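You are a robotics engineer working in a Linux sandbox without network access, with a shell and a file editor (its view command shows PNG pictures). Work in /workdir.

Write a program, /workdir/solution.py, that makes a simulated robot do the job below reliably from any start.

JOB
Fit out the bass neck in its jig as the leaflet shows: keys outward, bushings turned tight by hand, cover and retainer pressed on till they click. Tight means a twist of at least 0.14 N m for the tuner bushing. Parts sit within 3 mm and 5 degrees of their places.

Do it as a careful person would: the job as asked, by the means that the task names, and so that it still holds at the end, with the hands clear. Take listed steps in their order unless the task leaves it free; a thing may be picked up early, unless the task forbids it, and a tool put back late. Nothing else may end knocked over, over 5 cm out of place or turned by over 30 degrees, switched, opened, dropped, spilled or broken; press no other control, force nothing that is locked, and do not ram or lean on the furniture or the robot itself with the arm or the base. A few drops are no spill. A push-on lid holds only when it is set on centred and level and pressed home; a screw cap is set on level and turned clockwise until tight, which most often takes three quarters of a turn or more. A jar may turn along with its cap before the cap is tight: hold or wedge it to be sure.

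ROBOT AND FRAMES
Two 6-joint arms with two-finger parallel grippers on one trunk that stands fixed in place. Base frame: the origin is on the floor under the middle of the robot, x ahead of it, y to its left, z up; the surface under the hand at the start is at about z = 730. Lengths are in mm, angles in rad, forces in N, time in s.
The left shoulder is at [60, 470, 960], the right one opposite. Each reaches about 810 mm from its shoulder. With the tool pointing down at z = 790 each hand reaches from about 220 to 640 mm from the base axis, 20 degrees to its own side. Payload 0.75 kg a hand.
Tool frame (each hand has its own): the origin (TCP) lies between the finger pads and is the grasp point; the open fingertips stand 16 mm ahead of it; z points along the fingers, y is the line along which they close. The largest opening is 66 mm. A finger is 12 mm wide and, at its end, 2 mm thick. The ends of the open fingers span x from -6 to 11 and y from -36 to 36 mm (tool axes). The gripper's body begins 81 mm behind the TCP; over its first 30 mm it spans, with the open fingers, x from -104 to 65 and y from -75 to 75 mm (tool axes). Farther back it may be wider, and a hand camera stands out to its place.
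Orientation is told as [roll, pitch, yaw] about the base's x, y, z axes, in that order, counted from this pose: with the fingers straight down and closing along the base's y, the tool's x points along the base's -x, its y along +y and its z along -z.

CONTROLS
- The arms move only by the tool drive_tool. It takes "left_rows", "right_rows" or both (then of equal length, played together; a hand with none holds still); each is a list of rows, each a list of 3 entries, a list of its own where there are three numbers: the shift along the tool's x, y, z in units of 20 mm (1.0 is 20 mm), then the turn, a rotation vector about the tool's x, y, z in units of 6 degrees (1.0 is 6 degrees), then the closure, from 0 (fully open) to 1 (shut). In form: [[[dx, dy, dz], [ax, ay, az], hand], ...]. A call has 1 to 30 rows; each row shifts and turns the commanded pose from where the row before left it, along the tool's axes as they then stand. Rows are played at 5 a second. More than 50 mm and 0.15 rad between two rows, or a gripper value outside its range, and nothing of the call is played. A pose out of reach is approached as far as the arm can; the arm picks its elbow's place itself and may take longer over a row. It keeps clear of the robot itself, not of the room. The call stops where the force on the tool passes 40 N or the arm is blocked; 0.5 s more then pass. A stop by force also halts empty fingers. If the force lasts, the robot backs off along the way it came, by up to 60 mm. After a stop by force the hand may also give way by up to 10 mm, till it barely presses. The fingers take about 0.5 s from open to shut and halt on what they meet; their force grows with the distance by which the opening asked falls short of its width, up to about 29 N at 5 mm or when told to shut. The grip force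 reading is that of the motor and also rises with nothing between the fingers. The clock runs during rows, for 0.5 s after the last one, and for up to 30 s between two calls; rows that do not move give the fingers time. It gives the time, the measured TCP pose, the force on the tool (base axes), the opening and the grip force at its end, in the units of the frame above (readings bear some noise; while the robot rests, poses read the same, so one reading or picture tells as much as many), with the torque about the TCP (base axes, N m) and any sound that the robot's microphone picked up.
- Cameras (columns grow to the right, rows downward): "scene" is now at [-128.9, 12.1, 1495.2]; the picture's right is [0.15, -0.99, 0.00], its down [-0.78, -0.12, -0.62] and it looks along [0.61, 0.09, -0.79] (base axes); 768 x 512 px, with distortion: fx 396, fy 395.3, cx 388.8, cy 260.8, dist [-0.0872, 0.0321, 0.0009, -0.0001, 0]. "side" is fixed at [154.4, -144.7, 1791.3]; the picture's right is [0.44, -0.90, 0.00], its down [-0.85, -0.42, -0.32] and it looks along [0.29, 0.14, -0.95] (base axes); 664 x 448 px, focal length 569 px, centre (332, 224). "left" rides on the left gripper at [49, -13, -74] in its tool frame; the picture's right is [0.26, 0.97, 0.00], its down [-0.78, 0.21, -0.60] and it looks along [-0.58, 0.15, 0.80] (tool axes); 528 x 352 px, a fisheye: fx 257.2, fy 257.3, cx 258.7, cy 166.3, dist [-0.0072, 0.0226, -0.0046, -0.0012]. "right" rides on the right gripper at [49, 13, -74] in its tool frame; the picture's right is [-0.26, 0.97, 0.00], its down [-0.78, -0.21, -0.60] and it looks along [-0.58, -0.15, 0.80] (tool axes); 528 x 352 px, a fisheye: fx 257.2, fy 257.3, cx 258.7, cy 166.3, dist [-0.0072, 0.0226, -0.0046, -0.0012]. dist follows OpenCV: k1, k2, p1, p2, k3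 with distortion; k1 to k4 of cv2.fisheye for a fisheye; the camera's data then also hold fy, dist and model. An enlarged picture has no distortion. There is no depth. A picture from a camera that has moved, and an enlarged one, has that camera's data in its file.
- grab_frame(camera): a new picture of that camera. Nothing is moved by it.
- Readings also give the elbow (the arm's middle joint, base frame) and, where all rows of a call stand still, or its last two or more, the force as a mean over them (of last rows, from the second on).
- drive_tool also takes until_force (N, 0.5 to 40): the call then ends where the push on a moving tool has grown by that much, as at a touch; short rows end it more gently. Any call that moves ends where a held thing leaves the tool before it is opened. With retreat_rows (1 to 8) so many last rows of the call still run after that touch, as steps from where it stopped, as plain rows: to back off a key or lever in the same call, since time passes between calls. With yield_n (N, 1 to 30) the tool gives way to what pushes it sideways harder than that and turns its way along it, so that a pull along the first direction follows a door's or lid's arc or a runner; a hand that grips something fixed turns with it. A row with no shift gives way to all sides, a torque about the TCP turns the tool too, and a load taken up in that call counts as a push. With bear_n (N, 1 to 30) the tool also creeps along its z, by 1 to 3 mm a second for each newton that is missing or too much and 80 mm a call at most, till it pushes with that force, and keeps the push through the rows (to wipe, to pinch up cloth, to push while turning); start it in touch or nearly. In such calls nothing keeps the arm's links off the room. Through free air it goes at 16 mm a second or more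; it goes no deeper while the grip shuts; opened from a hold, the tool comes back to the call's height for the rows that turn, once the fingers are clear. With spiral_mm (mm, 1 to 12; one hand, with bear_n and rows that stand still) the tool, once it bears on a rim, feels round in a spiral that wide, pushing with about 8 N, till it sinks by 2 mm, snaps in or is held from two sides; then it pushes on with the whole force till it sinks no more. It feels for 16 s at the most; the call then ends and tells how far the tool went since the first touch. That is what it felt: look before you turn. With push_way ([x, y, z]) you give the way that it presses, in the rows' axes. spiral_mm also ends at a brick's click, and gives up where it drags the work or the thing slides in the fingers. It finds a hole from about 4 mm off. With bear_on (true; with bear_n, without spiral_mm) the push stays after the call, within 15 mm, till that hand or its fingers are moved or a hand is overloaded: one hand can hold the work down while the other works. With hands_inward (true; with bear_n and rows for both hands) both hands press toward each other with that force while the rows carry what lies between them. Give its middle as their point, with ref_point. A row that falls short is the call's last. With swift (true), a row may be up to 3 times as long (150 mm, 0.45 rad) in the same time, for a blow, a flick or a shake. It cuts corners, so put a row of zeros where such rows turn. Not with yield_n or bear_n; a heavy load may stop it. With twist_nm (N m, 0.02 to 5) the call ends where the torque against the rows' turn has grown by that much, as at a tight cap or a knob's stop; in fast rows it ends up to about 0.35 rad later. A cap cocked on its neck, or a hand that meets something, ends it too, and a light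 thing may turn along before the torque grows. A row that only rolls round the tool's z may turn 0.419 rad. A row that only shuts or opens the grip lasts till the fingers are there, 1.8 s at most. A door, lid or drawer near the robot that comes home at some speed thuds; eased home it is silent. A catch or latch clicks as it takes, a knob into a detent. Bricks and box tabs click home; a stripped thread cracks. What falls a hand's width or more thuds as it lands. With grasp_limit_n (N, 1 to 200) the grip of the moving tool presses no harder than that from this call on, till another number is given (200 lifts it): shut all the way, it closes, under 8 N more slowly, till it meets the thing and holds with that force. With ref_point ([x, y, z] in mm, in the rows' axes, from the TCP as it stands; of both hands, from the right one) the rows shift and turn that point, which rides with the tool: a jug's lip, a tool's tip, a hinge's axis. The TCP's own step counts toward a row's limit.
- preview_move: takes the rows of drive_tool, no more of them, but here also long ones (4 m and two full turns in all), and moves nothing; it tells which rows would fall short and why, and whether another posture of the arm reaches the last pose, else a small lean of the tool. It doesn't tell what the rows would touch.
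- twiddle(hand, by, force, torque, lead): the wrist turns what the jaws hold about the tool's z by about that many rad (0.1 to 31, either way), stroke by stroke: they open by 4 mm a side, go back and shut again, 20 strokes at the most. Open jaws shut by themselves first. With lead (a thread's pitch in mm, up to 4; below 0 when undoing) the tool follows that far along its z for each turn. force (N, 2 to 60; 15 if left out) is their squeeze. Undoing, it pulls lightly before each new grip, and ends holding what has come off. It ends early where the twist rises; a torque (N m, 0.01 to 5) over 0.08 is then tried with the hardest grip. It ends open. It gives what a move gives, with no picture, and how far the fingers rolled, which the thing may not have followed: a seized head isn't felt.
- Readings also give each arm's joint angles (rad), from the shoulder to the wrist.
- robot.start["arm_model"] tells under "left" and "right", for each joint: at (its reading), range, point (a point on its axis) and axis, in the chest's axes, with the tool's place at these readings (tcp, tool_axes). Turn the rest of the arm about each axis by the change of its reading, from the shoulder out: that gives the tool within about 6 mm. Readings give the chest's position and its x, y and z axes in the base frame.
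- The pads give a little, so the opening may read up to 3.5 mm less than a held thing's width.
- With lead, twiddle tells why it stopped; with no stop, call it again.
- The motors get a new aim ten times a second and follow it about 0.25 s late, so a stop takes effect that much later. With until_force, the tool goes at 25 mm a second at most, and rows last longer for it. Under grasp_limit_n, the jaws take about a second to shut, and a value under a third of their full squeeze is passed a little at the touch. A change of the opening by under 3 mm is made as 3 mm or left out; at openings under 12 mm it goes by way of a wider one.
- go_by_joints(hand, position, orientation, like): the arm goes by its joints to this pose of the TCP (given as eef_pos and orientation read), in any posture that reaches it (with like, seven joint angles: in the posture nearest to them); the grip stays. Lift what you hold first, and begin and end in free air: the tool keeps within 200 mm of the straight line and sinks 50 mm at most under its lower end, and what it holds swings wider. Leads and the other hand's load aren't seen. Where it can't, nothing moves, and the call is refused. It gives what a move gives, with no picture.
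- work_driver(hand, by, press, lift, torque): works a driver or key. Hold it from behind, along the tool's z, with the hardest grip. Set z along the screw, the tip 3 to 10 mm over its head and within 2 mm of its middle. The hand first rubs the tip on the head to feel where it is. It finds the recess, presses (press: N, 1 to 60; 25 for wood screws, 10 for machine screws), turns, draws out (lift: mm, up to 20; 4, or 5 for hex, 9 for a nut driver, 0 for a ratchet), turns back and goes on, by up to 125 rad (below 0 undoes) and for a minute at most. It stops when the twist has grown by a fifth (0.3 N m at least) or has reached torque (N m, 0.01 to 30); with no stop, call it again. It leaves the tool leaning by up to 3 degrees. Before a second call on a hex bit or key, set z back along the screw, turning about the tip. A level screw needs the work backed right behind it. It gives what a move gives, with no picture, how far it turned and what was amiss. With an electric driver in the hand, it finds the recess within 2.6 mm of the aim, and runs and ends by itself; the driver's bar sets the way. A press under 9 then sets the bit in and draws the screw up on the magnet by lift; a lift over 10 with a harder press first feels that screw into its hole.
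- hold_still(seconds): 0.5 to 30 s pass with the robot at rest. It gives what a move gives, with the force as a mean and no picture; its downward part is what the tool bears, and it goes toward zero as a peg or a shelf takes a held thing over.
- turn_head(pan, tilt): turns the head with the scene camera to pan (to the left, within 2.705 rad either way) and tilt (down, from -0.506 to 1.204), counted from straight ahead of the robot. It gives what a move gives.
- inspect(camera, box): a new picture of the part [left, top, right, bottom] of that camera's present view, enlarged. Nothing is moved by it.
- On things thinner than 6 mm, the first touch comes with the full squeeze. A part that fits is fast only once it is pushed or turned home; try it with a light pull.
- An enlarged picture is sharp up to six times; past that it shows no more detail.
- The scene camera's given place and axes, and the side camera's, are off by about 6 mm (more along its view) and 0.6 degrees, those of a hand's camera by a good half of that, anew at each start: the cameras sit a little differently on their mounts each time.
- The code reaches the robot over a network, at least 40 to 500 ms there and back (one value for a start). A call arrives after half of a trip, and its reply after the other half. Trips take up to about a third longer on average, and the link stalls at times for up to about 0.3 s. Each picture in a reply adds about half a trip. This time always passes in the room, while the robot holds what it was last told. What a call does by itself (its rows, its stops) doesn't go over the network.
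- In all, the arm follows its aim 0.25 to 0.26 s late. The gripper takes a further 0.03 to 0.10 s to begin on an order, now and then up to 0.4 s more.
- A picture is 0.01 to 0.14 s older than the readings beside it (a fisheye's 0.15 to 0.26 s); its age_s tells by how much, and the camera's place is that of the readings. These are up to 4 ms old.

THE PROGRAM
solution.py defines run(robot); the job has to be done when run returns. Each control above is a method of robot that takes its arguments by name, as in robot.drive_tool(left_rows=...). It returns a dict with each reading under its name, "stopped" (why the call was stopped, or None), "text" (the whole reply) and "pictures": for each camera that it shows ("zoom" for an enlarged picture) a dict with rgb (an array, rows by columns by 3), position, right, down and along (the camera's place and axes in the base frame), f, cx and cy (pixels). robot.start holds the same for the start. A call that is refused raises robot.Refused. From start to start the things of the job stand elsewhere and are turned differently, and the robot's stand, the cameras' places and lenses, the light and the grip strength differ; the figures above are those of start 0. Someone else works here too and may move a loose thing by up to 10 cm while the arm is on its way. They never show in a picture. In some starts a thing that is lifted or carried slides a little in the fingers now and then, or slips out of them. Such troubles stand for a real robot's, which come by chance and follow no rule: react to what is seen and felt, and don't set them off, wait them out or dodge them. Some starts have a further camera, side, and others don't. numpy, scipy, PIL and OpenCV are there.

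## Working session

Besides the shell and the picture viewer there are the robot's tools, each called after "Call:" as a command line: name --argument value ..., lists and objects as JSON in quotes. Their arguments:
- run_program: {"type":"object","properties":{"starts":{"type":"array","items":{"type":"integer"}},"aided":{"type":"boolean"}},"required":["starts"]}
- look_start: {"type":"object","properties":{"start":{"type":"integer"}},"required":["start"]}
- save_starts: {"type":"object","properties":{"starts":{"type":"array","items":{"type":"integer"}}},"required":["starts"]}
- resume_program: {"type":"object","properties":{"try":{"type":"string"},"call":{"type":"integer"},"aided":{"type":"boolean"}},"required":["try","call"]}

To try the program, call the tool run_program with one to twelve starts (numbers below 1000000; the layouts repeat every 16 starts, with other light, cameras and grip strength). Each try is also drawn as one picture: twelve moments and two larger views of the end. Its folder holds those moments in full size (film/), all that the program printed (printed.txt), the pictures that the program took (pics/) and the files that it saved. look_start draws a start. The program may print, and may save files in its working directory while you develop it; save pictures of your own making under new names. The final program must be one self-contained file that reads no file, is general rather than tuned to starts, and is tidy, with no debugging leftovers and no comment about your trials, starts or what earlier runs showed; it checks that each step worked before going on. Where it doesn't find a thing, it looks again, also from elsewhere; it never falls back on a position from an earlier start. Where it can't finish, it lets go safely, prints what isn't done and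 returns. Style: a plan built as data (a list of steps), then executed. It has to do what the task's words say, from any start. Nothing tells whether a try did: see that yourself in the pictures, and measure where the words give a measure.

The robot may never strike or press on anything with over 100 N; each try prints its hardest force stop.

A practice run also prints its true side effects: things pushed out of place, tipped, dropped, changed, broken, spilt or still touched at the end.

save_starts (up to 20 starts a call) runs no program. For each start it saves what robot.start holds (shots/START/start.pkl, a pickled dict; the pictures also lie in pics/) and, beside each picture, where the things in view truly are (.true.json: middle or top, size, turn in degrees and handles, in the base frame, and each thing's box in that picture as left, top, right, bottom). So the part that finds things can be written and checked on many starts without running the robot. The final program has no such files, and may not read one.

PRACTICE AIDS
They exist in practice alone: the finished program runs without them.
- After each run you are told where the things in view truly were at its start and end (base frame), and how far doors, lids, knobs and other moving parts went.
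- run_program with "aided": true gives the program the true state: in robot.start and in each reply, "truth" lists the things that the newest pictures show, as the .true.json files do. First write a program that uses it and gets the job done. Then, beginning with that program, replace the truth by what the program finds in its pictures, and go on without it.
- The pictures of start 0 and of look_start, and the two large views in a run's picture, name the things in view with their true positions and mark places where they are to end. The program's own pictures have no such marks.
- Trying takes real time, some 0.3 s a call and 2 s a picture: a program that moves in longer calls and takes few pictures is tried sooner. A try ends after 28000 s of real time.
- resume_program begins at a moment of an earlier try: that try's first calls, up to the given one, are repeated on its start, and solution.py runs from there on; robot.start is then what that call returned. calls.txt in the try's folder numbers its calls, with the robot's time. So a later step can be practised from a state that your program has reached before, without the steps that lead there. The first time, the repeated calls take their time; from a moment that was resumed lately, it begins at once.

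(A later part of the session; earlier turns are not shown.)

```bash
cd /workdir; cat src/h_cell.py src/l_spanner.py
```

```text
# ------------------------------------------------------------ the workplace

PARKING = {"left": tool_at((300, 600, 950), 0.3), "right": tool_at((300, -640, 950), -0.3)}
LANDMARKS = {"left": np.array([JIG_X - 60, 270, 20]), "right": np.array([JIG_X, -270, 16])}
# Ways to cross the table: at least so high, and drawn in so far toward the shoulder.
DETOURS = ((-50, 0), (70, 0), (100, 0), (100, 70), (140, 0), (140, 70), (140, 140),
           (200, 0), (200, 70), (200, 140), (280, 0), (280, 100))
# The least share of its edges by which a thing is recognised.
FAINTEST = {"neck": 0.55, "tuner": 0.34, "washer": 0.4, "bushing": 0.33, "nut": 0.4, "cover": 0.4, "retainer": 0.3}
LEEWAY = 3.5
ASTRAY = spread(2.2, 1.5, 0.2, 0.4)
STANCES = ((130, 0, 0), (100, 30, 10), (80, -60, 0), (70, -30, 40), (70, 60, 35), (70, 90, -10), (80, -90, 20))


def fingers_at(width, sort=""):
    """Each finger's shape with its pose in the tool's frame."""
    return [(SHAPES[sort + "finger"], at(0, width / 2, 0)), (SHAPES[sort + "thumb"], at(0, -width / 2, 0))]


def hand_at(width):
    return fingers_at(width, "padded ") + [(SHAPES["palm"], np.eye(4))]


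def backed(tool, height):
    """A tool's pose raised in the way that keeps a part midway between its fingers."""
    return shifted(tool, height * unit(Z - tool[:3, 1] * tool[2, 1]))


def room_between(one, T, two, U, cap):
    """About how far apart two shapes are at these poses, if less than cap."""
    if length(apply(T, one.middle) - apply(U, two.middle)) > one.radius + two.radius + cap:
        return cap
    relative = inv(U) @ T
    cap = two.clearance(apply(relative, one.corners), cap).min()
    return one.clearance(apply(inv(relative), two.corners), cap).min()


class Thing:
    """Something whose pose the belief holds: in the kit's frame, or in that of the hand that has it."""

    def __init__(self, kind, belief, T, cov):
        self.kind, self.shape, self.belief = kind, SHAPES[kind], belief
        self.fitted = self.sure = False
        self.put(T, cov)

    def put(self, T, cov, holder=None):
        self.holder = holder
        self.belief.set(self, T, cov)

    @property
    def T(self):
        return self.holder.tool @ self.belief[self] if self.holder else self.belief[self]

    @property
    def centre(self):
        return apply(self.T, self.shape.middle)


class Cell:
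    """The robot with what it knows of the kit."""

    def __init__(self, robot):
        self.robot, self.belief = robot, Belief()
        self.arms = {hand: Arm(robot, hand, self.belief) for hand in SIDE}
        self.kit = Thing("kit", self.belief, np.eye(4), spread(0.03, 0.03, 0.01, 0.01))
        self.things, self.kit_place, self.grips_tried = [self.kit], None, []

    @property
    def clicks(self):
        """How many parts have been heard to click in, and not to pop out again."""
        return sum(arm.clicks for arm in self.arms.values())

    def parts(self, kind, fitted=False):
        return [thing for thing in self.things if thing.kind == kind and thing.fitted == fitted]

    def room(self, tool, width, own=None, carried=False, cap=25.0):
        """How near a hand comes to anything but its own part, which it may be carrying."""
        movers = hand_at(width) + ([(own.shape, self.belief[own])] if carried else [])
        for thing in self.things:
            if thing is not own:
                T = thing.T
                for shape, place in movers:
                    cap = room_between(shape, tool @ place, thing.shape, T, cap)
        return cap

    def leeway(self, tool, width, part):
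        """The most room that the fingers can have on their way round a part, with the opening and the shift for it."""
        best, sideways = (-np.inf,), unit(np.cross(tool[:3, 1], Z))
        for aside, more in itertools.product((0, 1.5, -1.5), (20, 15, 10, 7)):
            opening = min(OPENING, width + more)
            room = self.room(shifted(backed(tool, 4), aside * sideways), opening, part, cap=LEEWAY) - 0.4 * abs(aside)
            best = max(best, (room, opening, aside * sideways), key=lambda option: option[0])
            if room >= LEEWAY:
                break
        return best

    def clearance(self, points, own, cap):
        """How far each of these points, which lie close together, is from all but one thing, if less than cap."""
        return np.min([thing.shape.clearance(apply(inv(thing.T), points), cap) for thing in self.things
                       if thing is not own and length(thing.centre - points[0]) < thing.shape.radius + 70], 0)

    def roomy(self, places, part):
        """The poses of those level places that have room for a part."""
        probes = np.vstack([ring(circle(r, n=16), h) for r in (1.0, 12.0, 24.0) for h in (8.0, 25.0)])
        return [at(*place) for place in places if self.clearance(probes + place, part, 8.0).min() > 6]

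    def travel(self, arm, T, step=45.0):
        """Take a hand to T by the lowest way that is clear, after the other has made room."""
        for other in self.arms.values():
            if other is not arm and not other.parked:
                self.park(other)
        self.cross(arm, T, step)
        arm.parked = False

    def park(self, arm):
        if self.kit_place is not None:
            self.cross(arm, arm.base @ PARKING[arm.hand])
        arm.jump(arm.base @ PARKING[arm.hand])
        arm.parked = True

    def park_both(self):
        for arm in self.arms.values():
            if not arm.parked:
                self.park(arm)

    def allow_drift(self, size):
        """The mat and what is fitted may have crept by about so many millimetres."""
        for arm in self.arms.values():
            self.belief.fade((arm.hand, "base"), 1.0, about(np.zeros(3), arm.base, np.array([1, 1, 0.1, 0, 0, 0.1]) * size))
        for thing in self.things:
            if thing.fitted:
                self.belief.fade(thing, 1.0, spread(0.15, 0.1, 0.02, 0.03))

    def cross(self, arm, T, step=45.0):
        def room(tool):
            return self.room(tool, arm.width, arm.held, bool(arm.held))

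        ends = [arm.tool, T]
        least = [room(end) - 1.0 for end in ends]
        rises = [next((h for h in range(0, 60, 8) if room(shifted(end, h * Z)) > 14), 60) for end in ends]
        near = length(gap(*ends) * (1, 1, 0, 100, 100, 100)) < 8
        best = (-np.inf, None)
        for level, pull in DETOURS:
            first, last = [arm.raised(end, max(rise * (not near), level - end[2, 3])) for end, rise in zip(ends, rises)]
            inner = [arm.raised(arm.place_of(first + share * (last - first)), 0.0, pull) for share in (0.25, 0.75) if pull]
            corners = [arm.q, first, *inner, last, arm.joints(T)]
            path = arm.paced(corners, 20.0)
            spare = elbow_room(arm.hand, path).min() - min(7, *elbow_room(arm.hand, path[[0, -1]]))
            for tool in map(arm.place_of, path):
                need = min([20.0] + [start + 0.15 * length(tool[:3, 3] - end[:3, 3]) for start, end in zip(least, ends)])
                spare = min(spare, room(tool) - need)
                if spare < best[0] + 0.5:
                    break
            else:
                best = (spare, corners)
            if spare >= 0:
                break
        arm.follow(arm.paced(best[1], step))
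        if not arm.synced:
            arm.jump(T)

    def easiest(self, arms, poses_for, fits):
        """The arm and pose that cost least, of those that pass a test; poses_for gives an arm's poses and costs."""
        options = []
        for arm in arms:
            poses, costs = poses_for(arm)
            options += [(cost, arm, T) for T, cost in zip(poses, costs + arm.strain(poses) + arm.parked) if cost < np.inf]
        for _, arm, T in sorted(options, key=lambda option: option[0]):
            if fits(T):
                return arm, T
        raise Trouble("a place is out of reach")

    def vantage(self, target, distance=60.0, swing=0.0, tilt=-10.0, arms=None, lowest=0.0):
        """An arm and a clear pose from which its camera looks at a point, if possible swung and tilted so."""
        def poses_for(arm):
            grid = np.array(list(itertools.product(range(-90, 91, 15), range(-30, 56, 5), (0, 30, 70))))
            poses = [tool_at(target, arm.heading(target) + a * DEG, b * DEG) @ at(20 + 0.4 * (distance + c), 0, -distance - c)
                     for a, b, c in grid]
            return np.array(poses), (((grid - (swing, tilt, 0)) / (30, 15, 25)) ** 2).sum(1)

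        return self.easiest(arms or self.arms.values(), poses_for,
                            lambda T: self.room(shifted(T, -lowest * Z), OPENING) > 18)

    def hand_view(self, arm, target, size):
        """A picture from a hand's camera: so many pixels round a target, enlarged, or with no size, all."""
        if size is None:
            reply = self.robot.grab_frame(camera=arm.hand)
        else:
            whole = View(self.robot.start["pictures"][arm.hand])
            whole.T = arm.tool @ self.belief[arm.hand, "mount"]
            middle = np.clip(whole.project(target), size / 2, whole.size - size / 2)
            box = np.r_[middle - size / 2, middle + size / 2].round().astype(int)
            reply = self.robot.inspect(camera=arm.hand, box=box.tolist())
        return self.placed(View(next(iter(reply["pictures"].values()))), arm)

    def placed(self, view, arm):
        nominal = chain(arm.hand, arm.q)[0] @ mount(arm.hand)
        view.arm, view.turn = arm, pose(nominal[:3, :3].T @ view.T[:3, :3])
        self.aim_view(view)
        return view

    def aim_view(self, view):
        """Give a hand's picture its best known pose and blank out the fingers."""
        arm = view.arm
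        view.T = arm.tool @ self.belief[arm.hand, "mount"] @ view.turn
        view.blind[:] = 0
        for shape, place in fingers_at(arm.width):
            for _, _, corners in shape.solids:
                view.blank(apply(arm.tool @ place, corners))

    def seen_slopes(self, view, thing):
        """How the place at which a view shows a thing depends on the entries of the belief."""
        arm, point = view.arm, thing.T[:3, 3]
        slopes = {thing: both(thing.holder.tool[:3, :3]) if thing.holder else np.eye(6),
                  (arm.hand, "mount"): -carry(view.eye, point) @ both(arm.tool[:3, :3])}
        for mover, sign in ((arm, -1), (thing.holder, 1)):
            for key, slope in (mover.slopes(point) if mover else {}).items():
                slopes[key] = slopes.get(key, 0) + sign * slope
        return slopes

    def measure(self, view, thing, least, slide=None, shape=None, slider=None):
        """Look for a thing where it is expected, and learn from it. If it fits badly there, look as far off
        as it, or another entry of the belief, may have slid."""
        slopes, prior, slider = self.seen_slopes(view, thing), thing.T, slider or thing
        cov = self.belief.doubt(slopes) + spread(0.03, 0.03, 0.01, 0.01)
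        others = [(other.shape, other.T) for other in self.things if other is not thing]
        fit = match(view, shape or thing.shape, prior, cov, others)
        if slide is not None and fit.score < 0.85 and (slider is thing or fit.span > 350):
            wider = cov + slopes[slider] @ slide @ slopes[slider].T
            other = match(view, thing.shape, prior, wider, others)
            if other.score > (max(least, fit.score + 0.07) if slider is thing else max(0.72, fit.score + 0.12)):
                fit, cov = other, wider
                self.belief.fade(slider, 1.0, slide)
        fit.found = fit.score > least and fit.span > 120
        if fit.found:
            ray, error = np.r_[fit.T[:3, 3] - view.eye, 0, 0, 0], 0.15 / thing.shape.radius
            trust = np.linalg.inv(np.eye(6) + fit.information @ (np.outer(ray, ray) + np.diag([0, 0, 0, 9, 9, 1])) * error ** 2)
            drive = (fit.information + np.linalg.inv(3 * cov)) @ gap(prior, fit.T)
            self.belief.learn(slopes, trust @ fit.information, trust @ drive)
            self.aim_view(view)
        return fit

    def bearings(self, arm, target, size=220, but=None):
        """Take a picture toward a point and learn from the fixed things in it where the hand is."""
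        view = self.hand_view(arm, target, size)
        doubt = ASTRAY
        for thing in self.things:
            near = thing.kind == "tuner" and thing.fitted and length((thing.T[:3, 3] - target)[:2]) < 20
            if (near or thing.kind in ("kit", "neck")) and thing is not but:
                fit = self.measure(view, thing, 0.55, None if near else doubt, slider=(arm.hand, "local"))
                doubt = None if fit.score > 0.75 and fit.span > 350 else doubt
        return view

    def look(self, arm, target, part, slide=None, size=220):
        """Whether a picture toward a point shows the part."""
        view = self.bearings(arm, target, size, part)
        return self.measure(view, part, FAINTEST[part.kind], slide).found

    def face(self, target, *stance, arms=None):
        """Take a hand to a vantage on a point."""
        arm, T = self.vantage(target, *stance, arms=arms)
        arm.closure = 0.0
        self.travel(arm, T)
        return arm

    def visit(self, target, *stance, arms=None, size=220):
        return self.bearings(self.face(target, *stance, arms=arms), target, size)

    def measure_fingers(self, arm):
        """Learn from the open fingers how the camera sits on the hand."""
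        shape = joined(fingers_at(arm.width))
        view = self.hand_view(arm, apply(arm.tool, (2, 0, 0)), 264)
        view.T, view.blind[:] = self.belief[arm.hand, "mount"] @ view.turn, 0
        slopes = {(arm.hand, "mount"): -carry(view.eye, np.zeros(3))}
        cov = self.belief.doubt(slopes)
        fit = max((refine([view], shape, at(*shift), np.eye(4), cov, blurs=(8.0, 4.0, 2.0, 1.0))
                   for shift in itertools.product((-3.5, 0, 3.5), repeat=3)), key=lambda fit: fit.score)
        self.belief.learn(slopes, fit.information, (fit.information + np.linalg.inv(cov)) @ gap(np.eye(4), fit.T))

    def orient(self, arm):
        """Learn an arm's errors by looking at the jig and the neck from many sides."""
        scene = joined([(thing.shape, thing.T) for thing in self.things if thing.kind in ("kit", "neck")])
        target, found = LANDMARKS[arm.hand], []
        arm.start_over(inv(self.kit_place))
        arm.grip(OPENING)
        self.measure_fingers(arm)
        for stance in STANCES:
            self.face(target, *stance, arms=[arm])
            view = self.hand_view(arm, target, None if sum(found) < 2 else 340)
            found.append(self.measure(view, self.kit, 0.55, shape=scene).found)
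            if found.count(False) > 2:
                raise Trouble(f"the {arm.hand} hand's camera does not make out the jig")
        arm.oriented = True
# ------------------------------------------------------------------- bushings

HEX_WIDTH, SIXTH = 18.9, np.pi / 3
HEX_TIPS, CLEAR_WIDTH = FACE_Z + WASHER_Z + 1.9, 34.0
# Readings of the twist, which hold about 0.05 N m of the wrist's own friction.
SNUG, FIRM, TIGHT = 0.13, 0.19, 0.245


class Spanner:
    """A hand that works on the bushing on one post, swinging about the post's axis between two headings."""

    def __init__(self, cell, arm, goal):
        self.cell, self.arm, self.post = cell, arm, goal[:2, 3]
        self.snug, self.flats = False, OPENING
        yaws, options = np.arange(-180, 360, 10) * DEG, []
        for self.tilt in np.array([0, *range(10, 46, 5)]) * DEG:
            tools = np.array([self.tool(yaw) for yaw in yaws])
            costs = arm.strain(tools) + (self.tilt / (40 * DEG)) ** 2
            for k in np.flatnonzero(np.isfinite(costs[:36])):
                if cell.room(shifted(tools[k], 25 * Z), CLEAR_WIDTH, cap=4.0) < 3:
                    costs[k::36] = np.inf
            for steps, extra in ((18, 0), (12, 0.15), (6, 0.7)) if self.tilt == 0 else ((12, 0.45), (6, 0.7)):
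                means = np.lib.stride_tricks.sliding_window_view(costs, steps + 1).mean(1)
                options.append((means.min() + extra, self.tilt, *yaws[means.argmin() + np.array([0, steps])]))
        cost, self.tilt, self.end, self.start = min(options)
        if cost == np.inf:
            raise Trouble("a post is out of reach")

    def tool(self, yaw, height=HEX_TIPS, behind=None):
        """The fingers' lowest corners are at this height, and so far behind the post.
        Upright, the hand turns by its wrist alone."""
        if behind is None:
            behind = 5.2 * (1 - (self.tilt / (42 * DEG)) ** 2) if self.tilt else 8.9
        return tool_at(np.r_[self.post, height] - behind * rz(yaw) @ X, yaw, self.tilt) @ at(-8.9, 0, -TIP[2])

    def come_over(self, T, width):
        self.arm.closure = 1 - width / OPENING
        self.cell.travel(self.arm, shifted(T, 28 * Z))

    def jiggle(self, yaw, attempt):
        """Push the washer under a loose bushing to and fro, so that the bushing's tube can drop through it.
        With each attempt the fingertips bear down more, lest they ride over the washer."""
        arm, sink, bearing = self.arm, min(0.25 * attempt, 1.0) * Z, pushing(min(2 + attempt, 5.5))
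        arm.phase += 2.4
        middle = (self.start + self.end) / 2 + 0.4 * (self.start - self.end) * np.sin(arm.phase)
        T = self.tool(middle + wrap(yaw - middle, SIXTH), FACE_Z, 2.7 if self.tilt else 5.2)
        self.come_over(T, CLEAR_WIDTH)
        arm.settle(shifted(T, 5 * Z), 1.0, 3)
        arm.follow(arm.line(shifted(T, -0.5 * Z - sink), 3), bearing)
        arm.grip(24.5)
        ahead = np.cross(T[:3, 1], Z)
        stops = [4.5 * (-1) ** k * T[:3, 1] + np.sin(arm.phase + k) * ahead for k in range(7)] + [np.zeros(3)]
        arm.follow([arm.joints(shifted(T, stop - sink)) for stop in np.repeat(stops, 3, 0)], bearing)
        arm.grip(CLEAR_WIDTH)
        arm.move(shifted(T, 32 * Z), 9)

    def twist(self):
        """The torque that the wrist feels against a clockwise turn."""
        return -self.arm.moment @ tool_reading(self.arm.reply, self.arm.hand)[:3, 2]

    def get_round(self, T, slack):
        """See to it that the open fingers stand at T beside the bushing, at most so much lower."""
        for _ in range(12):
            miss = gap(T, self.arm.tool)
            if length(miss[:2]) < 2.5 and -slack < miss[2] < 1.8:
                return
            self.arm.settle(T, 0.0, 1)
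        raise Trouble("the fingers do not get round a bushing")

    def heading(self):
        """Where the hand is in its swing."""
        return self.end + wrap(yaw_of(self.arm.tool @ pose(DOWN)) - self.end - 1.5) + 1.5

    def swing(self, yaw, **options):
        """Grip the bushing where the hand stands and turn it to a heading, bearing down to keep the tuner in its pocket."""
        arm, T, angle = self.arm, self.arm.tool, yaw - self.heading()
        T = at(*-self.post, 0) @ shifted(T, T[:3, 1] * (T[:2, 1] @ (self.post - T[:2, 3])))
        turns = np.linspace(0, angle, int(abs(angle) / 0.14) + 2)[1:]
        return arm.follow([arm.joints(at(*self.post, 0, turn) @ T) for turn in turns], pushing(3.5), 0, **options)

    def tight(self, twists):
        """Whether the twist has stayed high, or is firm enough for the hexagon to prise the fingers apart."""
        prised = self.arm.width > self.flats + 0.55
        return len(twists) > 2 and np.mean(twists[-3:]) > TIGHT or len(twists) > 1 and prised and np.mean(twists[-2:]) > FIRM

    def stroke(self, yaw):
        """Turn from a heading toward the end of the swing, in small steps while the bushing resists.
        Gives the heading reached and whether the bushing is tight."""
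        arm, trim, twists = self.arm, self.arm.trim.copy(), []
        while yaw > self.end + DEG:
            if self.snug:
                yaw = max(yaw - 4 * DEG, self.end)
                self.swing(yaw)
                twists.append(self.twist())
                self.snug = len(twists) < 7 or max(twists[-4:]) > SNUG
            else:
                self.snug, twists = self.swing(self.end, twist_nm=SNUG), []
                yaw = min(self.heading(), yaw) if self.snug else self.end
            arm.trim = trim.copy()
            if arm.width < HEX_WIDTH - 4:
                break
            self.flats = min(self.flats, arm.width)
            if self.tight(twists):
                return yaw, True
        return yaw, False

    def tighten(self, yaw, height):
        """Run the bushing down from this height, stroke by stroke, till it is tight."""
        arm, turns = self.arm, 0.0
        yaw = self.start - (self.start - yaw) % SIXTH
        self.come_over(self.tool(yaw), CLEAR_WIDTH)
        for _ in range(60):
            rise = 0.6 * np.clip(height - turns - 1.3, 0, 3)
            self.get_round(self.tool(yaw, HEX_TIPS + rise), 1.2 + rise)
            reached, tight = self.stroke(yaw)
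            if tight:
                arm.grip(CLEAR_WIDTH)
                return arm.move(shifted(arm.tool, 30 * Z), 9)
            turns += (yaw - reached) / (2 * np.pi) * (abs(arm.width + 1 - HEX_WIDTH) < 1.2)
            if turns > 7:
                break
            rise, trim = 0.6 * np.clip(height - turns - 1.3, 0, 3), arm.trim.copy()
            back = [arm.joints(self.tool(heading, HEX_TIPS + rise))
                    for heading in np.linspace(reached, self.start, int((self.start - reached) / 0.14) + 2)[1:]]
            arm.follow(back, width=CLEAR_WIDTH)
            arm.trim, yaw = trim + 0.4 * np.clip(back[-1] - arm.q, -0.008, 0.008), self.start
        raise Trouble("a bushing does not get tight")
```

```bash
cd /workdir; cat src/i_plan.py src/g_arm.py
```

```text
# ------------------------------------------------------------------ regrasping

TIP = np.array([3.7, 0.0, 16.0])
TURNS = np.arange(24) * 15 * DEG
# The costs of a grip that is better avoided by moving the part first, and of one with a finger far below the other.
POOR, ROLLED_GRIP = 3.0, 15.0


def across(turns):
    return [np.array([np.cos(a), np.sin(a), 0.0]) for a in turns]


class Pinch:
    """Two faces to hold a part by: their middle, the line across them, and how far the tips pass.
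    With corner, it is the tips' lowest corner that passes; steep limits the tool's slant."""

    def __init__(self, point, axis, width, depth, cost=0.0, corner=False, steep=False):
        self.point, self.axis, self.width = np.array(point, float), axis, width
        self.depth, self.cost, self.corner, self.steep = depth, cost, corner, steep

    def turned(self, S):
        return Pinch(apply(S, self.point), apply(S, self.axis), self.width, self.depth, self.cost)

    def tools(self):
        """The tool poses, in the part's frame, that make this pinch."""
        first = unit(np.cross(self.axis, np.cross(self.axis, Z if abs(self.axis[2]) < 0.9 else X)))
        for angle in np.arange(72) * 5 * DEG:
            z = rot(angle * self.axis) @ first
            R = np.c_[np.cross(self.axis, z), self.axis, z]
            if self.corner:
                down = R.T @ Z * np.sign(z[2])
                contact = TIP + np.clip(down[0] / 0.2, -1, 1) * (3.6 * X + down * down[0]) - self.depth * down
            else:
                contact = TIP - self.depth * Z
            if not self.steep or abs(z[2]) > 0.85:
                yield pose(R, self.point - R @ contact)


def resting(shape, up):
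    """The pose of a shape that rests on the plane z = 0 with this direction of its own upward."""
    up = unit(np.array(up, float))
    R = rot(unit(np.cross(up, Z) + 1e-9 * X) * angle_between(up, Z))
    return pose(R, -(R @ shape.middle) * (1, 1, 0) - Z * (shape.corners @ up).min())


class Kind:
    """How parts of one kind lie and can be held. Stands are the upward directions with which they can be set down,
    leans those from which they fall on to a stand, and lies those in which they may be found.
    They look the same after 1/folds of a turn, and may be let fall by drop. A squeeze of more than touch
    may shoot them out of the fingers unless they sit well in them."""

    def __init__(self, name, count, stands, lies, pinches, leans=(), folds=1, drop=0.0, touch=200):
        self.shape, self.count, self.stands, self.lies, self.leans = SHAPES[name], count, stands, lies, leans
        self.pinches, self.folds, self.drop, self.touch = pinches, folds, drop, touch

    def tip_over(self, up, other):
        """The least angle by which a part has to be tipped to change one upward direction for another."""
        return min(angle_between(rz(2 * np.pi * k / self.folds) @ up, np.array(other)) for k in range(self.folds))

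    def rests(self, ups):
        """The poses, turned all round, in which a part rests at the origin with these directions upward."""
        return [at(0, 0, 0, turn) @ resting(self.shape, up) for up in ups
                for turn in (TURNS[:len(TURNS) // self.folds] if abs(up[2]) == 1 else TURNS)]

    def grips(self):
        """All tool poses round the part at which only the pads touch it, with their pinches."""
        grips = [(G, pinch) for pinch in self.pinches for G in pinch.tools()
                 if all(room_between(shape, G @ place, self.shape, np.eye(4), 1.0) > 0
                        for shape, place in hand_at(pinch.width + 1.5 + 30 * abs(pinch.axis[2])))]
        turns = [at(0, 0, 0, 2 * np.pi * k / self.folds) for k in range(self.folds)]
        return (np.array([S @ G for S in turns for G, _ in grips]),
                [pinch.turned(S) for S in turns for _, pinch in grips])


KINDS = {
    "neck": Kind("neck", 1, [], [Z], [Pinch((0, NECK_BALANCE, 17), side * ry(roll * DEG) @ X, 50.8, 8, abs(roll) / 5)
                                      for side in (1, -1) for roll in (0, 4, 8, -4, -8)]),
    "tuner": Kind("tuner", 5, [Z], [Z, (0.11, 0.92, -0.37), (-0.21, -0.95, -0.22), (-0.2, -0.98, 0), (0.14, 0.99, 0),
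                                    (0.99, 0, -0.11), (-0.61, 0, -0.79)],
                  [Pinch((0, 0, height), axis, 9.2, depth, cost) for axis in across(TURNS)
                   for height, depth, cost in ((33, 8, 0), (29, 4, 1.2), (48, 4, 2))],
                  leans=[(0, 0.37, 0.93), (0, -0.37, 0.93), (0.37, 0, 0.93)]),
    "washer": Kind("washer", 5, [Z], [Z], [Pinch((0, 0, 1), Y, 21.5, 3.5, 0, True), Pinch((0, 0, 1), Y, 21.5, 0.8, 1, True)],
                   folds=24, drop=3.5, touch=12),
    "bushing": Kind("bushing", 5, [Z, Y], [Z, -Z, Y, (0, 0.95, 0.32)],
                    [Pinch((0, 0, 13.6), Y, 18.9, 2.0, 0, True), Pinch((0, 0, 13.6), X, 21.5, 3.5, POOR),
                     Pinch((0, 0, 2), X, 11.8, 8.0, POOR)], leans=[X], folds=6),
    "nut": Kind("nut", 1, [Z, Y], [Z, -Z, Y],
                [Pinch((0, 0, 7), Y, 5, 1.5, 0, True), Pinch((12, 0, 7), Y, 5, 1.5, 1.0, True),
                 Pinch((-12, 0, 7), Y, 5, 1.5, 1.0, True), Pinch((0, 0, 5.5), X, 45.3, 2, 0.3, True),
                 Pinch((0, 1, 4.5), X, 45.3, 0, 1.5), Pinch((0, -1, 4.5), X, 45.3, 0, 1.5),
                 Pinch((0, 3.5, 5.5), X, 45.3, 2, 0.8, steep=True), Pinch((0, -3.5, 5.5), X, 45.3, 2, 0.8, steep=True)],
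                leans=[(0, 0.26, 0.97), (0, 0.87, -0.5)], folds=2, drop=1.0, touch=10),
    "cover": Kind("cover", 1, [Z, (0.95, 0, 0.3), (-0.95, 0, 0.3)],
                  [Z, -Z, (0.83, 0.13, 0.54), (-0.83, 0.13, 0.54), (0.65, 0, 0.76), (-0.65, 0, 0.76),
                   (0.99, 0.16, 0), (-0.99, 0.16, 0)],
                  [Pinch((0, 0, 8.4), side * axis, width, depth, cost, True) for side in (1, -1)
                   for axis, width, depth, cost in ((Y, 30.8, 2.7, 0), (Y, 30.8, 1.4, 0.9), (X, 18.3, 4.5, POOR))],
                  leans=[(0.97, 0.16, -0.17), (-0.97, 0.16, -0.17)], drop=2.5, touch=10),
    "retainer": Kind("retainer", 1, [Z, X], [Z, -Z, X, (0.88, 0, 0.47)], [Pinch((0, 0, 14.3), Y, 16, 3.0, 0, True)],
                     folds=24, drop=1.0, touch=10),
}
PALM_CORNERS = np.vstack([np.c_[corners, np.ones(8)] for _, _, corners in SHAPES["palm"].solids])


def tip_corners(width):
    return np.array([[x, y, TIP[2]] for x in (-1.5, 8.9) for y in (-width / 2, width / 2)])


class Carry:
    """One hand takes a part by a grip and sets it down at a pose, which may be its final one."""

    def __init__(self, arm, grip, pinch, goal, final, poor):
        self.arm, self.grip, self.pinch, self.goal, self.final, self.poor = arm, grip, pinch, goal, final, poor


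class Planner:
    """Finds the cheapest chain of carries that brings a part to one of its goals."""

    def __init__(self, cell, part):
        self.cell, self.part, self.kind = cell, part, KINDS[part.kind]
        self.grips, self.pinches = self.kind.grips
        self.arms = list(cell.arms.values())
        self.extra = np.array([pinch.cost for pinch in self.pinches])
        self.tips = np.array([apply(G, tip_corners(pinch.width)) for G, pinch in zip(self.grips, self.pinches)])

    def heights(self, points, floor):
        """How far points are above a level floor, or with none given, from whatever stands there."""
        if floor is not None:
            return points[..., 2] - floor
        return self.cell.clearance(points.reshape(-1, 3), self.part, 0.0).reshape(points.shape[:2])

    def costs(self, T, floor=None):
        """For each hand and grip, how awkward it is to take the part at T, and to leave it there."""
        slant = np.arccos(np.clip(-self.grips[:, :3, 2] @ T[2, :3], -1, 1))
        low = (T[2] @ self.grips @ PALM_CORNERS.T).min(1)
        upright = np.flatnonzero((slant < 62 * DEG) & (low > (TABLE_Z if floor is None else -1)))
        costs = np.full((2, 2, len(self.grips)), np.inf, np.float32)
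        if len(upright):
            tools, tips = T @ self.grips[upright], apply(T, self.tips[upright])
            awkward = 1 + (slant / (40 * DEG)) ** 2 + np.clip(1 - low / 10, 0, 1) + self.extra
            plain = [awkward[upright] + arm.strain(tools) for arm in self.arms]
            for table, rise in zip(costs, (0.0, self.kind.drop)):
                table[:, upright] = np.where(self.heights(tips + rise * Z, floor).min(1) > -0.3, plain, np.inf)
            costs[0][:, upright] += ROLLED_GRIP * (np.abs(tools[:, 2, 1]) > 0.4)
        return costs.reshape(2, -1)

    def crowding(self, T, index, leaving):
        """The cost of what stands near a grip that takes or leaves the part at T."""
        index %= len(self.grips)
        tool, width, drop = T @ self.grips[index], self.pinches[index].width, self.kind.drop * leaving
        if min(self.cell.room(shifted(tool, drop * Z), opening, self.part, cap=1.0) for opening in (width, width + 4)) < -0.4:
            return np.inf
        room = self.cell.room(shifted(tool, 8 * Z), width + 10, self.part, cap=7.0)
        cost = np.inf if room < 0.5 else (1 - room / 7) ** 2 * 2
        if leaving or cost == np.inf:
            return cost
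        cramped = self.cell.room(shifted(tool, 1.5 * Z), width + 8, self.part, cap=1.0) < 0
        return cost + POOR * cramped + 0.6 * (LEEWAY - self.cell.leeway(tool, width, self.part)[0])

    def spots(self):
        """Places where the part may be set down on its way, each with the height of the floor round it."""
        places = [(x, y, z) for x, z in ((JIG_X, POCKET_Z), (66, 0), (0, 0))
                  for y in range(-300, 101, 40) if z == 0 or y > -140]
        pegs = [T for T in WASHER_PEGS if self.part.kind == "washer"
                and all(length(other.centre - T[:3, 3]) > 20 for other in self.cell.parts("washer") if other is not self.part)]
        return [(T, T[2, 3]) for T in self.cell.roomy(places, self.part)] + [(T, 0.0) for T in pegs]

    def plan(self, goals):
        """The first carry of the best chain, if there is one. Ever more ways to set the part down are tried as needed."""
        part, kind, count = self.part, self.kind, len(self.grips)
        places = [part.T, *goals]
        table = [self.costs(T) for T in places]
        for tool in self.cell.grips_tried:
            apart = np.linalg.norm((part.T @ self.grips - tool) * (20, 20, 20, 1), axis=(1, 2))
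            table[0][0] += np.tile(1.5 * (apart < 16) + 1.5 * (apart < 5), 2)
        for costs in table[1:]:
            costs[1] += 16 * np.tile(self.extra >= POOR, 2)
        cost, chain = self.search(places, np.array(table), len(goals), 1, 1)
        leans = [up for up in kind.leans if part.T[2, 2] < 0.9 and kind.tip_over(part.T[2, :3], up) > 35 * DEG]
        for ups, bearable in ((kind.stands, 7), (leans, 7), (kind.lies[1:], 40)):
            if cost > bearable and ups:
                for (spot, floor), rest in itertools.product(self.spots(), kind.rests(ups)):
                    places.append(spot @ rest)
                    table.append(self.costs(places[-1], floor))
                longer = self.search(places, np.array(table), len(goals), 2, 5)
                cost, chain = longer if longer[0] + (ups is kind.stands) < cost else (cost, chain)
        if chain is None:
            return None
        (_, taken), (place, left) = chain[:2]
        grip, pinch = self.grips[taken % count], self.pinches[taken % count]
        return Carry(self.arms[taken // count], grip, pinch, places[place] @ self.grips[left % count] @ inv(grip),
                     place <= len(goals), pinch.cost + self.crowding(part.T, taken, False) >= POOR)

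    def search(self, places, table, goals, fewest, most):
        """The cost and the (place, grip) pairs of the cheapest of the shortest chains of carries.
        What stands around is checked as needed."""
        take, leave = table.transpose(1, 0, 2)
        alike, checked = np.arange(take.shape[1]).reshape(2, self.kind.folds, -1), set()
        for _ in range(400):
            to_go = [np.where((np.arange(len(places)) - 1) % len(places) < goals, 0, np.inf)]
            held = []
            while len(held) < fewest or to_go[-1][0] == np.inf:
                ends = np.flatnonzero(np.isfinite(to_go[-1]))
                if len(held) == most or not len(ends):
                    return np.inf, None
                best = (leave[ends] + to_go[-1][ends, None]).min(0)[alike].min(1, keepdims=True)
                held.append(np.broadcast_to(best, alike.shape).ravel())
                useful = np.flatnonzero(np.isfinite(held[-1]))
                to_go.append((take[:, useful] + held[-1][useful]).min(1, initial=np.inf))
            chain, place = [], 0
            for holding, rest in zip(held[::-1], to_go[-2::-1]):
                grip = np.argmin(take[place] + holding)
                hand, _, k = np.unravel_index(grip, alike.shape)
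                same = alike[hand, :, k]
                end, fold = divmod(np.argmin(leave[:, same] + rest[:, None]), len(same))
                chain += [(place, grip), (end, same[fold])]
                place = end
            fresh = {(k % 2, *pair) for k, pair in enumerate(chain)} - checked
            if not fresh:
                return to_go[-1][0], chain
            for leaving, place, grip in fresh:
                (take, leave)[leaving][place, grip] += self.crowding(places[place], grip, leaving)
            checked |= fresh
        return np.inf, None
# ---------------------------------------------------------------------- arms

STIFFNESS = np.array([205.0, 205.0, 205.0, 150.0, 150.0, 150.0]) * 1000
OPENING, REACH = 66.0, 597.0
LOCAL_DOUBT = spread(0.25, 0.25, 0.08, 0.08)


class Trouble(Exception):
    """A step did not go as planned; lost is a part that is not where it was thought to be."""

    def __init__(self, message, lost=None):
        super().__init__(message)
        self.lost = lost


def droop(hand, q):
    """How far the aim has to lead each joint to hold it, and how much more to move it."""
    T, axes, origins = chain(hand, q)
    weight = np.zeros(6)
    for mass, centre, n in ((0.8, origins[1:3].mean(0), 2), (0.9, origins[2:4].mean(0), 3),
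                            (0.9, apply(T, (-8, 0, -115)), 6)):
        weight[:n] += (np.cross(centre - origins[:n], (0, 0, -9.81e-3 * mass)) * axes[:n]).sum(1)
    sag = np.array([0, -3, 0, 0, 0, 0]) - np.array([0, 2.65, 1.5, 6, 6, 0]) * weight
    friction = np.array([2.2, 10 + 1.2 * abs(weight[1]), 4.5, 2.5, 2.5, 2.5])
    return sag / 1000, friction / 1000


class Arm:
    """One arm. Poses are true ones in the kit's frame; aim is the robot's commanded pose.
    Balks are the joint angles at which the robot would not go on."""

    def __init__(self, robot, hand, belief):
        self.robot, self.hand, self.belief = robot, hand, belief
        self.aim = tool_reading(robot.start, hand)
        self.q = joints_for(hand, self.aim)[0]
        self.trim = np.zeros(6)
        self.load = np.zeros(6)
        self.closure = self.phase = 0.0
        self.held, self.clicks, self.balks = None, 0, []
        self.parked = self.synced = False
        self.start_over(np.eye(4))
        self.read(robot.start)

    def read(self, reply):
        before, self.reply = self.q, reply
        self.q = joints_for(self.hand, tool_reading(reply, self.hand))[0]
        self.width = reply[self.hand + "_gripper_width"]
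        self.force = np.array(reply.get(self.hand + "_mean force", reply[self.hand + "_ft_force"]))
        self.moment = np.array(reply[self.hand + "_moment"])
        for sound in re.findall(r"snap|click|pop", "".join(re.findall("heard.*", reply.get("text", "")))):
            self.clicks += -1 if sound == "pop" else 1
        kept = np.exp(-length(self.q - before) / 0.8)
        self.trim *= kept
        self.belief.values[self.hand, "local"] *= kept
        self.belief.fade((self.hand, "local"), kept, (1 - kept ** 2) * LOCAL_DOUBT)

    def start_over(self, base):
        """Take a rough pose of the robot's base; it and the arm's errors are yet to be learnt."""
        hand, A = self.hand, carry(apply(base, shoulder(self.hand)), base[:3, 3])
        self.belief.set((hand, "base"), base, A @ spread(9, 8, 0.15, 0.7) @ A.T)
        self.belief.set((hand, "joints"), np.zeros(6), np.diag([0.018, 0.008, 0.008, 0.055, 0.05, 0.05]) ** 2)
        self.belief.set((hand, "mount"), mount(hand), spread(3.5, 3.5, 0.45, 0.45))
        self.belief.set((hand, "local"), np.zeros(6), LOCAL_DOUBT)
        self.oriented = False

    @property
    def base(self):
        return self.belief[self.hand, "base"]

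    def heading(self, point):
        out = point - apply(self.base, shoulder(self.hand))
        return np.arctan2(out[1], out[0])

    def place_of(self, q):
        T = self.base @ chain(self.hand, q + self.belief[self.hand, "joints"])[0]
        return nudged(T, self.belief[self.hand, "local"])

    @property
    def tool(self):
        return self.place_of(self.q)

    def joints(self, T):
        """The joint readings at which the tool is truly at T."""
        q, stretch = joints_for(self.hand, inv(self.base) @ nudged(T, -self.belief[self.hand, "local"]))
        if stretch > REACH + 8:
            raise Trouble("a place is out of reach")
        return q - self.belief[self.hand, "joints"]

    def strain(self, T):
        """How awkward these tool poses are for the arm: 0 for easy, inf for out of reach."""
        q, stretch = joints_for(self.hand, inv(self.base) @ T)
        q = q - self.belief[self.hand, "joints"]
        slack, room = np.minimum(q - JOINT_LOW, JOINT_HIGH - q).min(-1), elbow_room(self.hand, q)
        cost = (np.maximum(0, 0.25 / (1 - (stretch / 606) ** 2) - 0.55) + (np.maximum(0, 0.35 - slack) / 0.35) ** 2
                + (np.maximum(0, 35 - room) / 17) ** 2 + 0.03 * q[..., 5] ** 2
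                + (0.05 + (np.maximum(0, 0.6 - q[..., 4]) / 0.2) ** 2) * q[..., 3] ** 2
                + sum(3 * np.exp(-((q - balk) ** 2).sum(-1) / 0.3 ** 2) for balk in self.balks))
        return np.where((stretch < REACH - 2) & (slack > 0) & (room > 8), cost, np.inf)

    def slopes(self, point):
        """How the tool's twist about a point depends on the entries of the belief."""
        base, hand = self.base, self.hand
        by_joints = jacobian(hand, self.q + self.belief[hand, "joints"], apply(inv(base), point))
        return {(hand, "base"): carry(base[:3, 3], point), (hand, "joints"): both(base[:3, :3]) @ by_joints,
                (hand, "local"): carry(self.tool[:3, 3], point)}

    def lead(self, q, way, wrench=0.0):
        """The aim that takes the joints to q from the given sides, exerting a wrench at the tool."""
        sag, friction = droop(self.hand, q)
        J = both(self.base[:3, :3]) @ jacobian(self.hand, q, chain(self.hand, q)[0][:3, 3])
        return chain(self.hand, q + sag + way * friction + self.trim + J.T @ (self.load + wrench) / STIFFNESS)[0]

    def rows_to(self, aims):
        rows = []
        for aim in aims:
            step = inv(self.aim) @ aim
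            shift, turn = step[:3, 3], rotvec(step[:3, :3])
            n = int(max(length(shift) / 49, length(turn) / 0.148)) + 1
            rows += [[(rot(-turn * k / n) @ shift / n / 20).tolist(), (turn / n / (6 * DEG)).tolist(), self.closure]
                     for k in range(n)]
            self.aim = aim
        return rows

    def play(self, aims, **options):
        """Play the rows through these aims; True if a stop that was asked for ended them."""
        rows = self.rows_to(aims)
        for k in range(0, len(rows), 30):
            self.read(self.robot.drive_tool(**{self.hand + "_rows": rows[k:k + 30]}, **options))
            why = self.reply["stopped"] or next((key for key in self.reply if "out of reach" in key), None)
            if why:
                self.aim, self.synced = tool_reading(self.reply, self.hand), False
                if "out of reach" in why:
                    self.balks.append(self.q)
                if "asked" not in why:
                    raise Trouble(why)
                self.aim = shifted(chain(self.hand, self.q + droop(self.hand, self.q)[0])[0], -3 * Z)
                return True
        return False

    def follow(self, path, wrench=0.0, width=None, **options):
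        """Go through these joint angles, one a row, and ease the joints.
        With a width, the fingers are set to it first, and the wrench ends with the path."""
        ways = np.clip(np.diff([self.q, *path], axis=0) / 0.001, -1, 1)
        aims = [self.lead(q, way, wrench) for q, way in zip(path, ways)]
        if width is not None:
            self.closure, wrench = float(np.clip(1 - width / OPENING, 0, 1)), 0.0
            aims.insert(0, self.aim)
        return self.play(aims + [aims[-1], self.lead(path[-1], 0.0, wrench)], **options)

    def line(self, T, step, start=None):
        """The joint angles along a straight move, with so many millimetres to a row."""
        start = self.tool if start is None else start
        twist = gap(start, T)
        n = int(max(length(twist[:3]) / step, length(twist[3:]) / min(0.12, step / 150))) + 1
        return [self.joints(nudged(start, k / n * twist)) for k in range(1, n + 1)]

    def raised(self, T, height, pull=0.0):
        """The joint angles for T lifted by a height and drawn in by a pull, or more where the arm is too short."""
        T = shifted(T, height * Z)
        out = apply(T, -HAND * Z) - apply(self.base, shoulder(self.hand))
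        pull = max(pull, (length(out) - REACH + 10) * (height > 0))
        q = self.joints(shifted(T, -unit(out) * pull))
        return np.clip(q, JOINT_LOW, JOINT_HIGH) if height > 0 or pull else q

    def paced(self, corners, step):
        """Joint angles, one a row, along a way through these, with a gentle start and end."""
        dense = np.vstack([np.linspace(a, b, 8, endpoint=False) for a, b in zip(corners, corners[1:])] + [corners[-1]])
        poses = [chain(self.hand, q)[0] for q in dense]
        rows = np.cumsum([0] + [max(length(twist[:3]) / step, length(twist[3:]) / min(0.135, step / 200)) + 1e-6
                                for twist in map(gap, poses, poses[1:])])
        counts = np.arange(1, int(rows[-1]) + 4)
        marks = np.cumsum(np.minimum(2.6, np.minimum(counts, counts[::-1])))
        return np.array([np.interp(marks / marks[-1] * rows[-1], rows, angles) for angles in dense.T]).T

    def move(self, T, step=15.0, **options):
        """Go straight to T, aiming a little past it in height because the joints stop short."""
        past = np.clip((T[2, 3] - self.tool[2, 3]) / 8, -1.0, 1.0)
        self.follow(self.line(shifted(T, past * Z), step), **options)

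    def settle(self, T, tolerance=0.7, tries=5, point=(0, 0, 0)):
        """Get a point of the tool to its place at T, by short runs from above that unstick the joints."""
        q = self.joints(T)
        inward = unit((apply(self.base, shoulder(self.hand)) - T[:3, 3]) * (1, 1, 0))
        inward *= 1 if elbow_room(self.hand, q) > 20 else -1
        back = self.joints(shifted(T, 5 * inward + 4 * np.cross(Z, inward) + 8 * Z))
        for n in range(tries + 1):
            miss = apply(T, point) - apply(self.tool, point)
            if n == tries or (length(miss * (1, 1, 0.5)) < tolerance and length(gap(self.tool, T)[3:]) < 0.02):
                return length(miss[:2])
            self.follow([back + (q - back) * share for share in (0, 0.35, 0.7, 1)])
            self.trim += np.clip(q - self.q, -0.01, 0.01) / (n + 1.7)

    def stir(self, T, radius, wrench):
        """Spiral out from T and back in the level plane while exerting a wrench."""
        self.phase += 2.4
        shares = (0.4, 0.6, 0.8, 1, 1, 1, 0.8, 0.6, 0.4, 0.2, 0)
        self.follow([self.joints(shifted(T, radius * share * rz(self.phase + 1.3 * k) @ X))
                     for k, share in enumerate(shares)], wrench)

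    def wiggle(self, T, radius, wrench):
        """Go to and fro across T in the level plane, on ever new lines, while exerting a wrench."""
        self.phase += 0.7
        tips = [radius * rz(self.phase + 2.75 * k) @ X for k in range(7)] + [np.zeros(3)]
        self.follow([self.joints(shifted(T, tip)) for tip in np.repeat(tips, 2, 0)], wrench)

    def grip(self, width, force=200):
        """Open or close the fingers where the arm stands."""
        self.closure = float(np.clip(1 - width / OPENING, 0, 1))
        self.play([self.aim] * (3 if width else 5), grasp_limit_n=force)

    def jump(self, T):
        """Go by the joints to T, which also makes the commanded pose known exactly."""
        aim = self.lead(self.joints(T), 0.0)
        angles = Rotation.from_matrix(aim[:3, :3] @ DOWN).as_euler("xyz")
        self.read(self.robot.go_by_joints(hand=self.hand, position=aim[:3, 3].tolist(), orientation=angles.tolist()))
        self.aim, self.synced = aim, True
```

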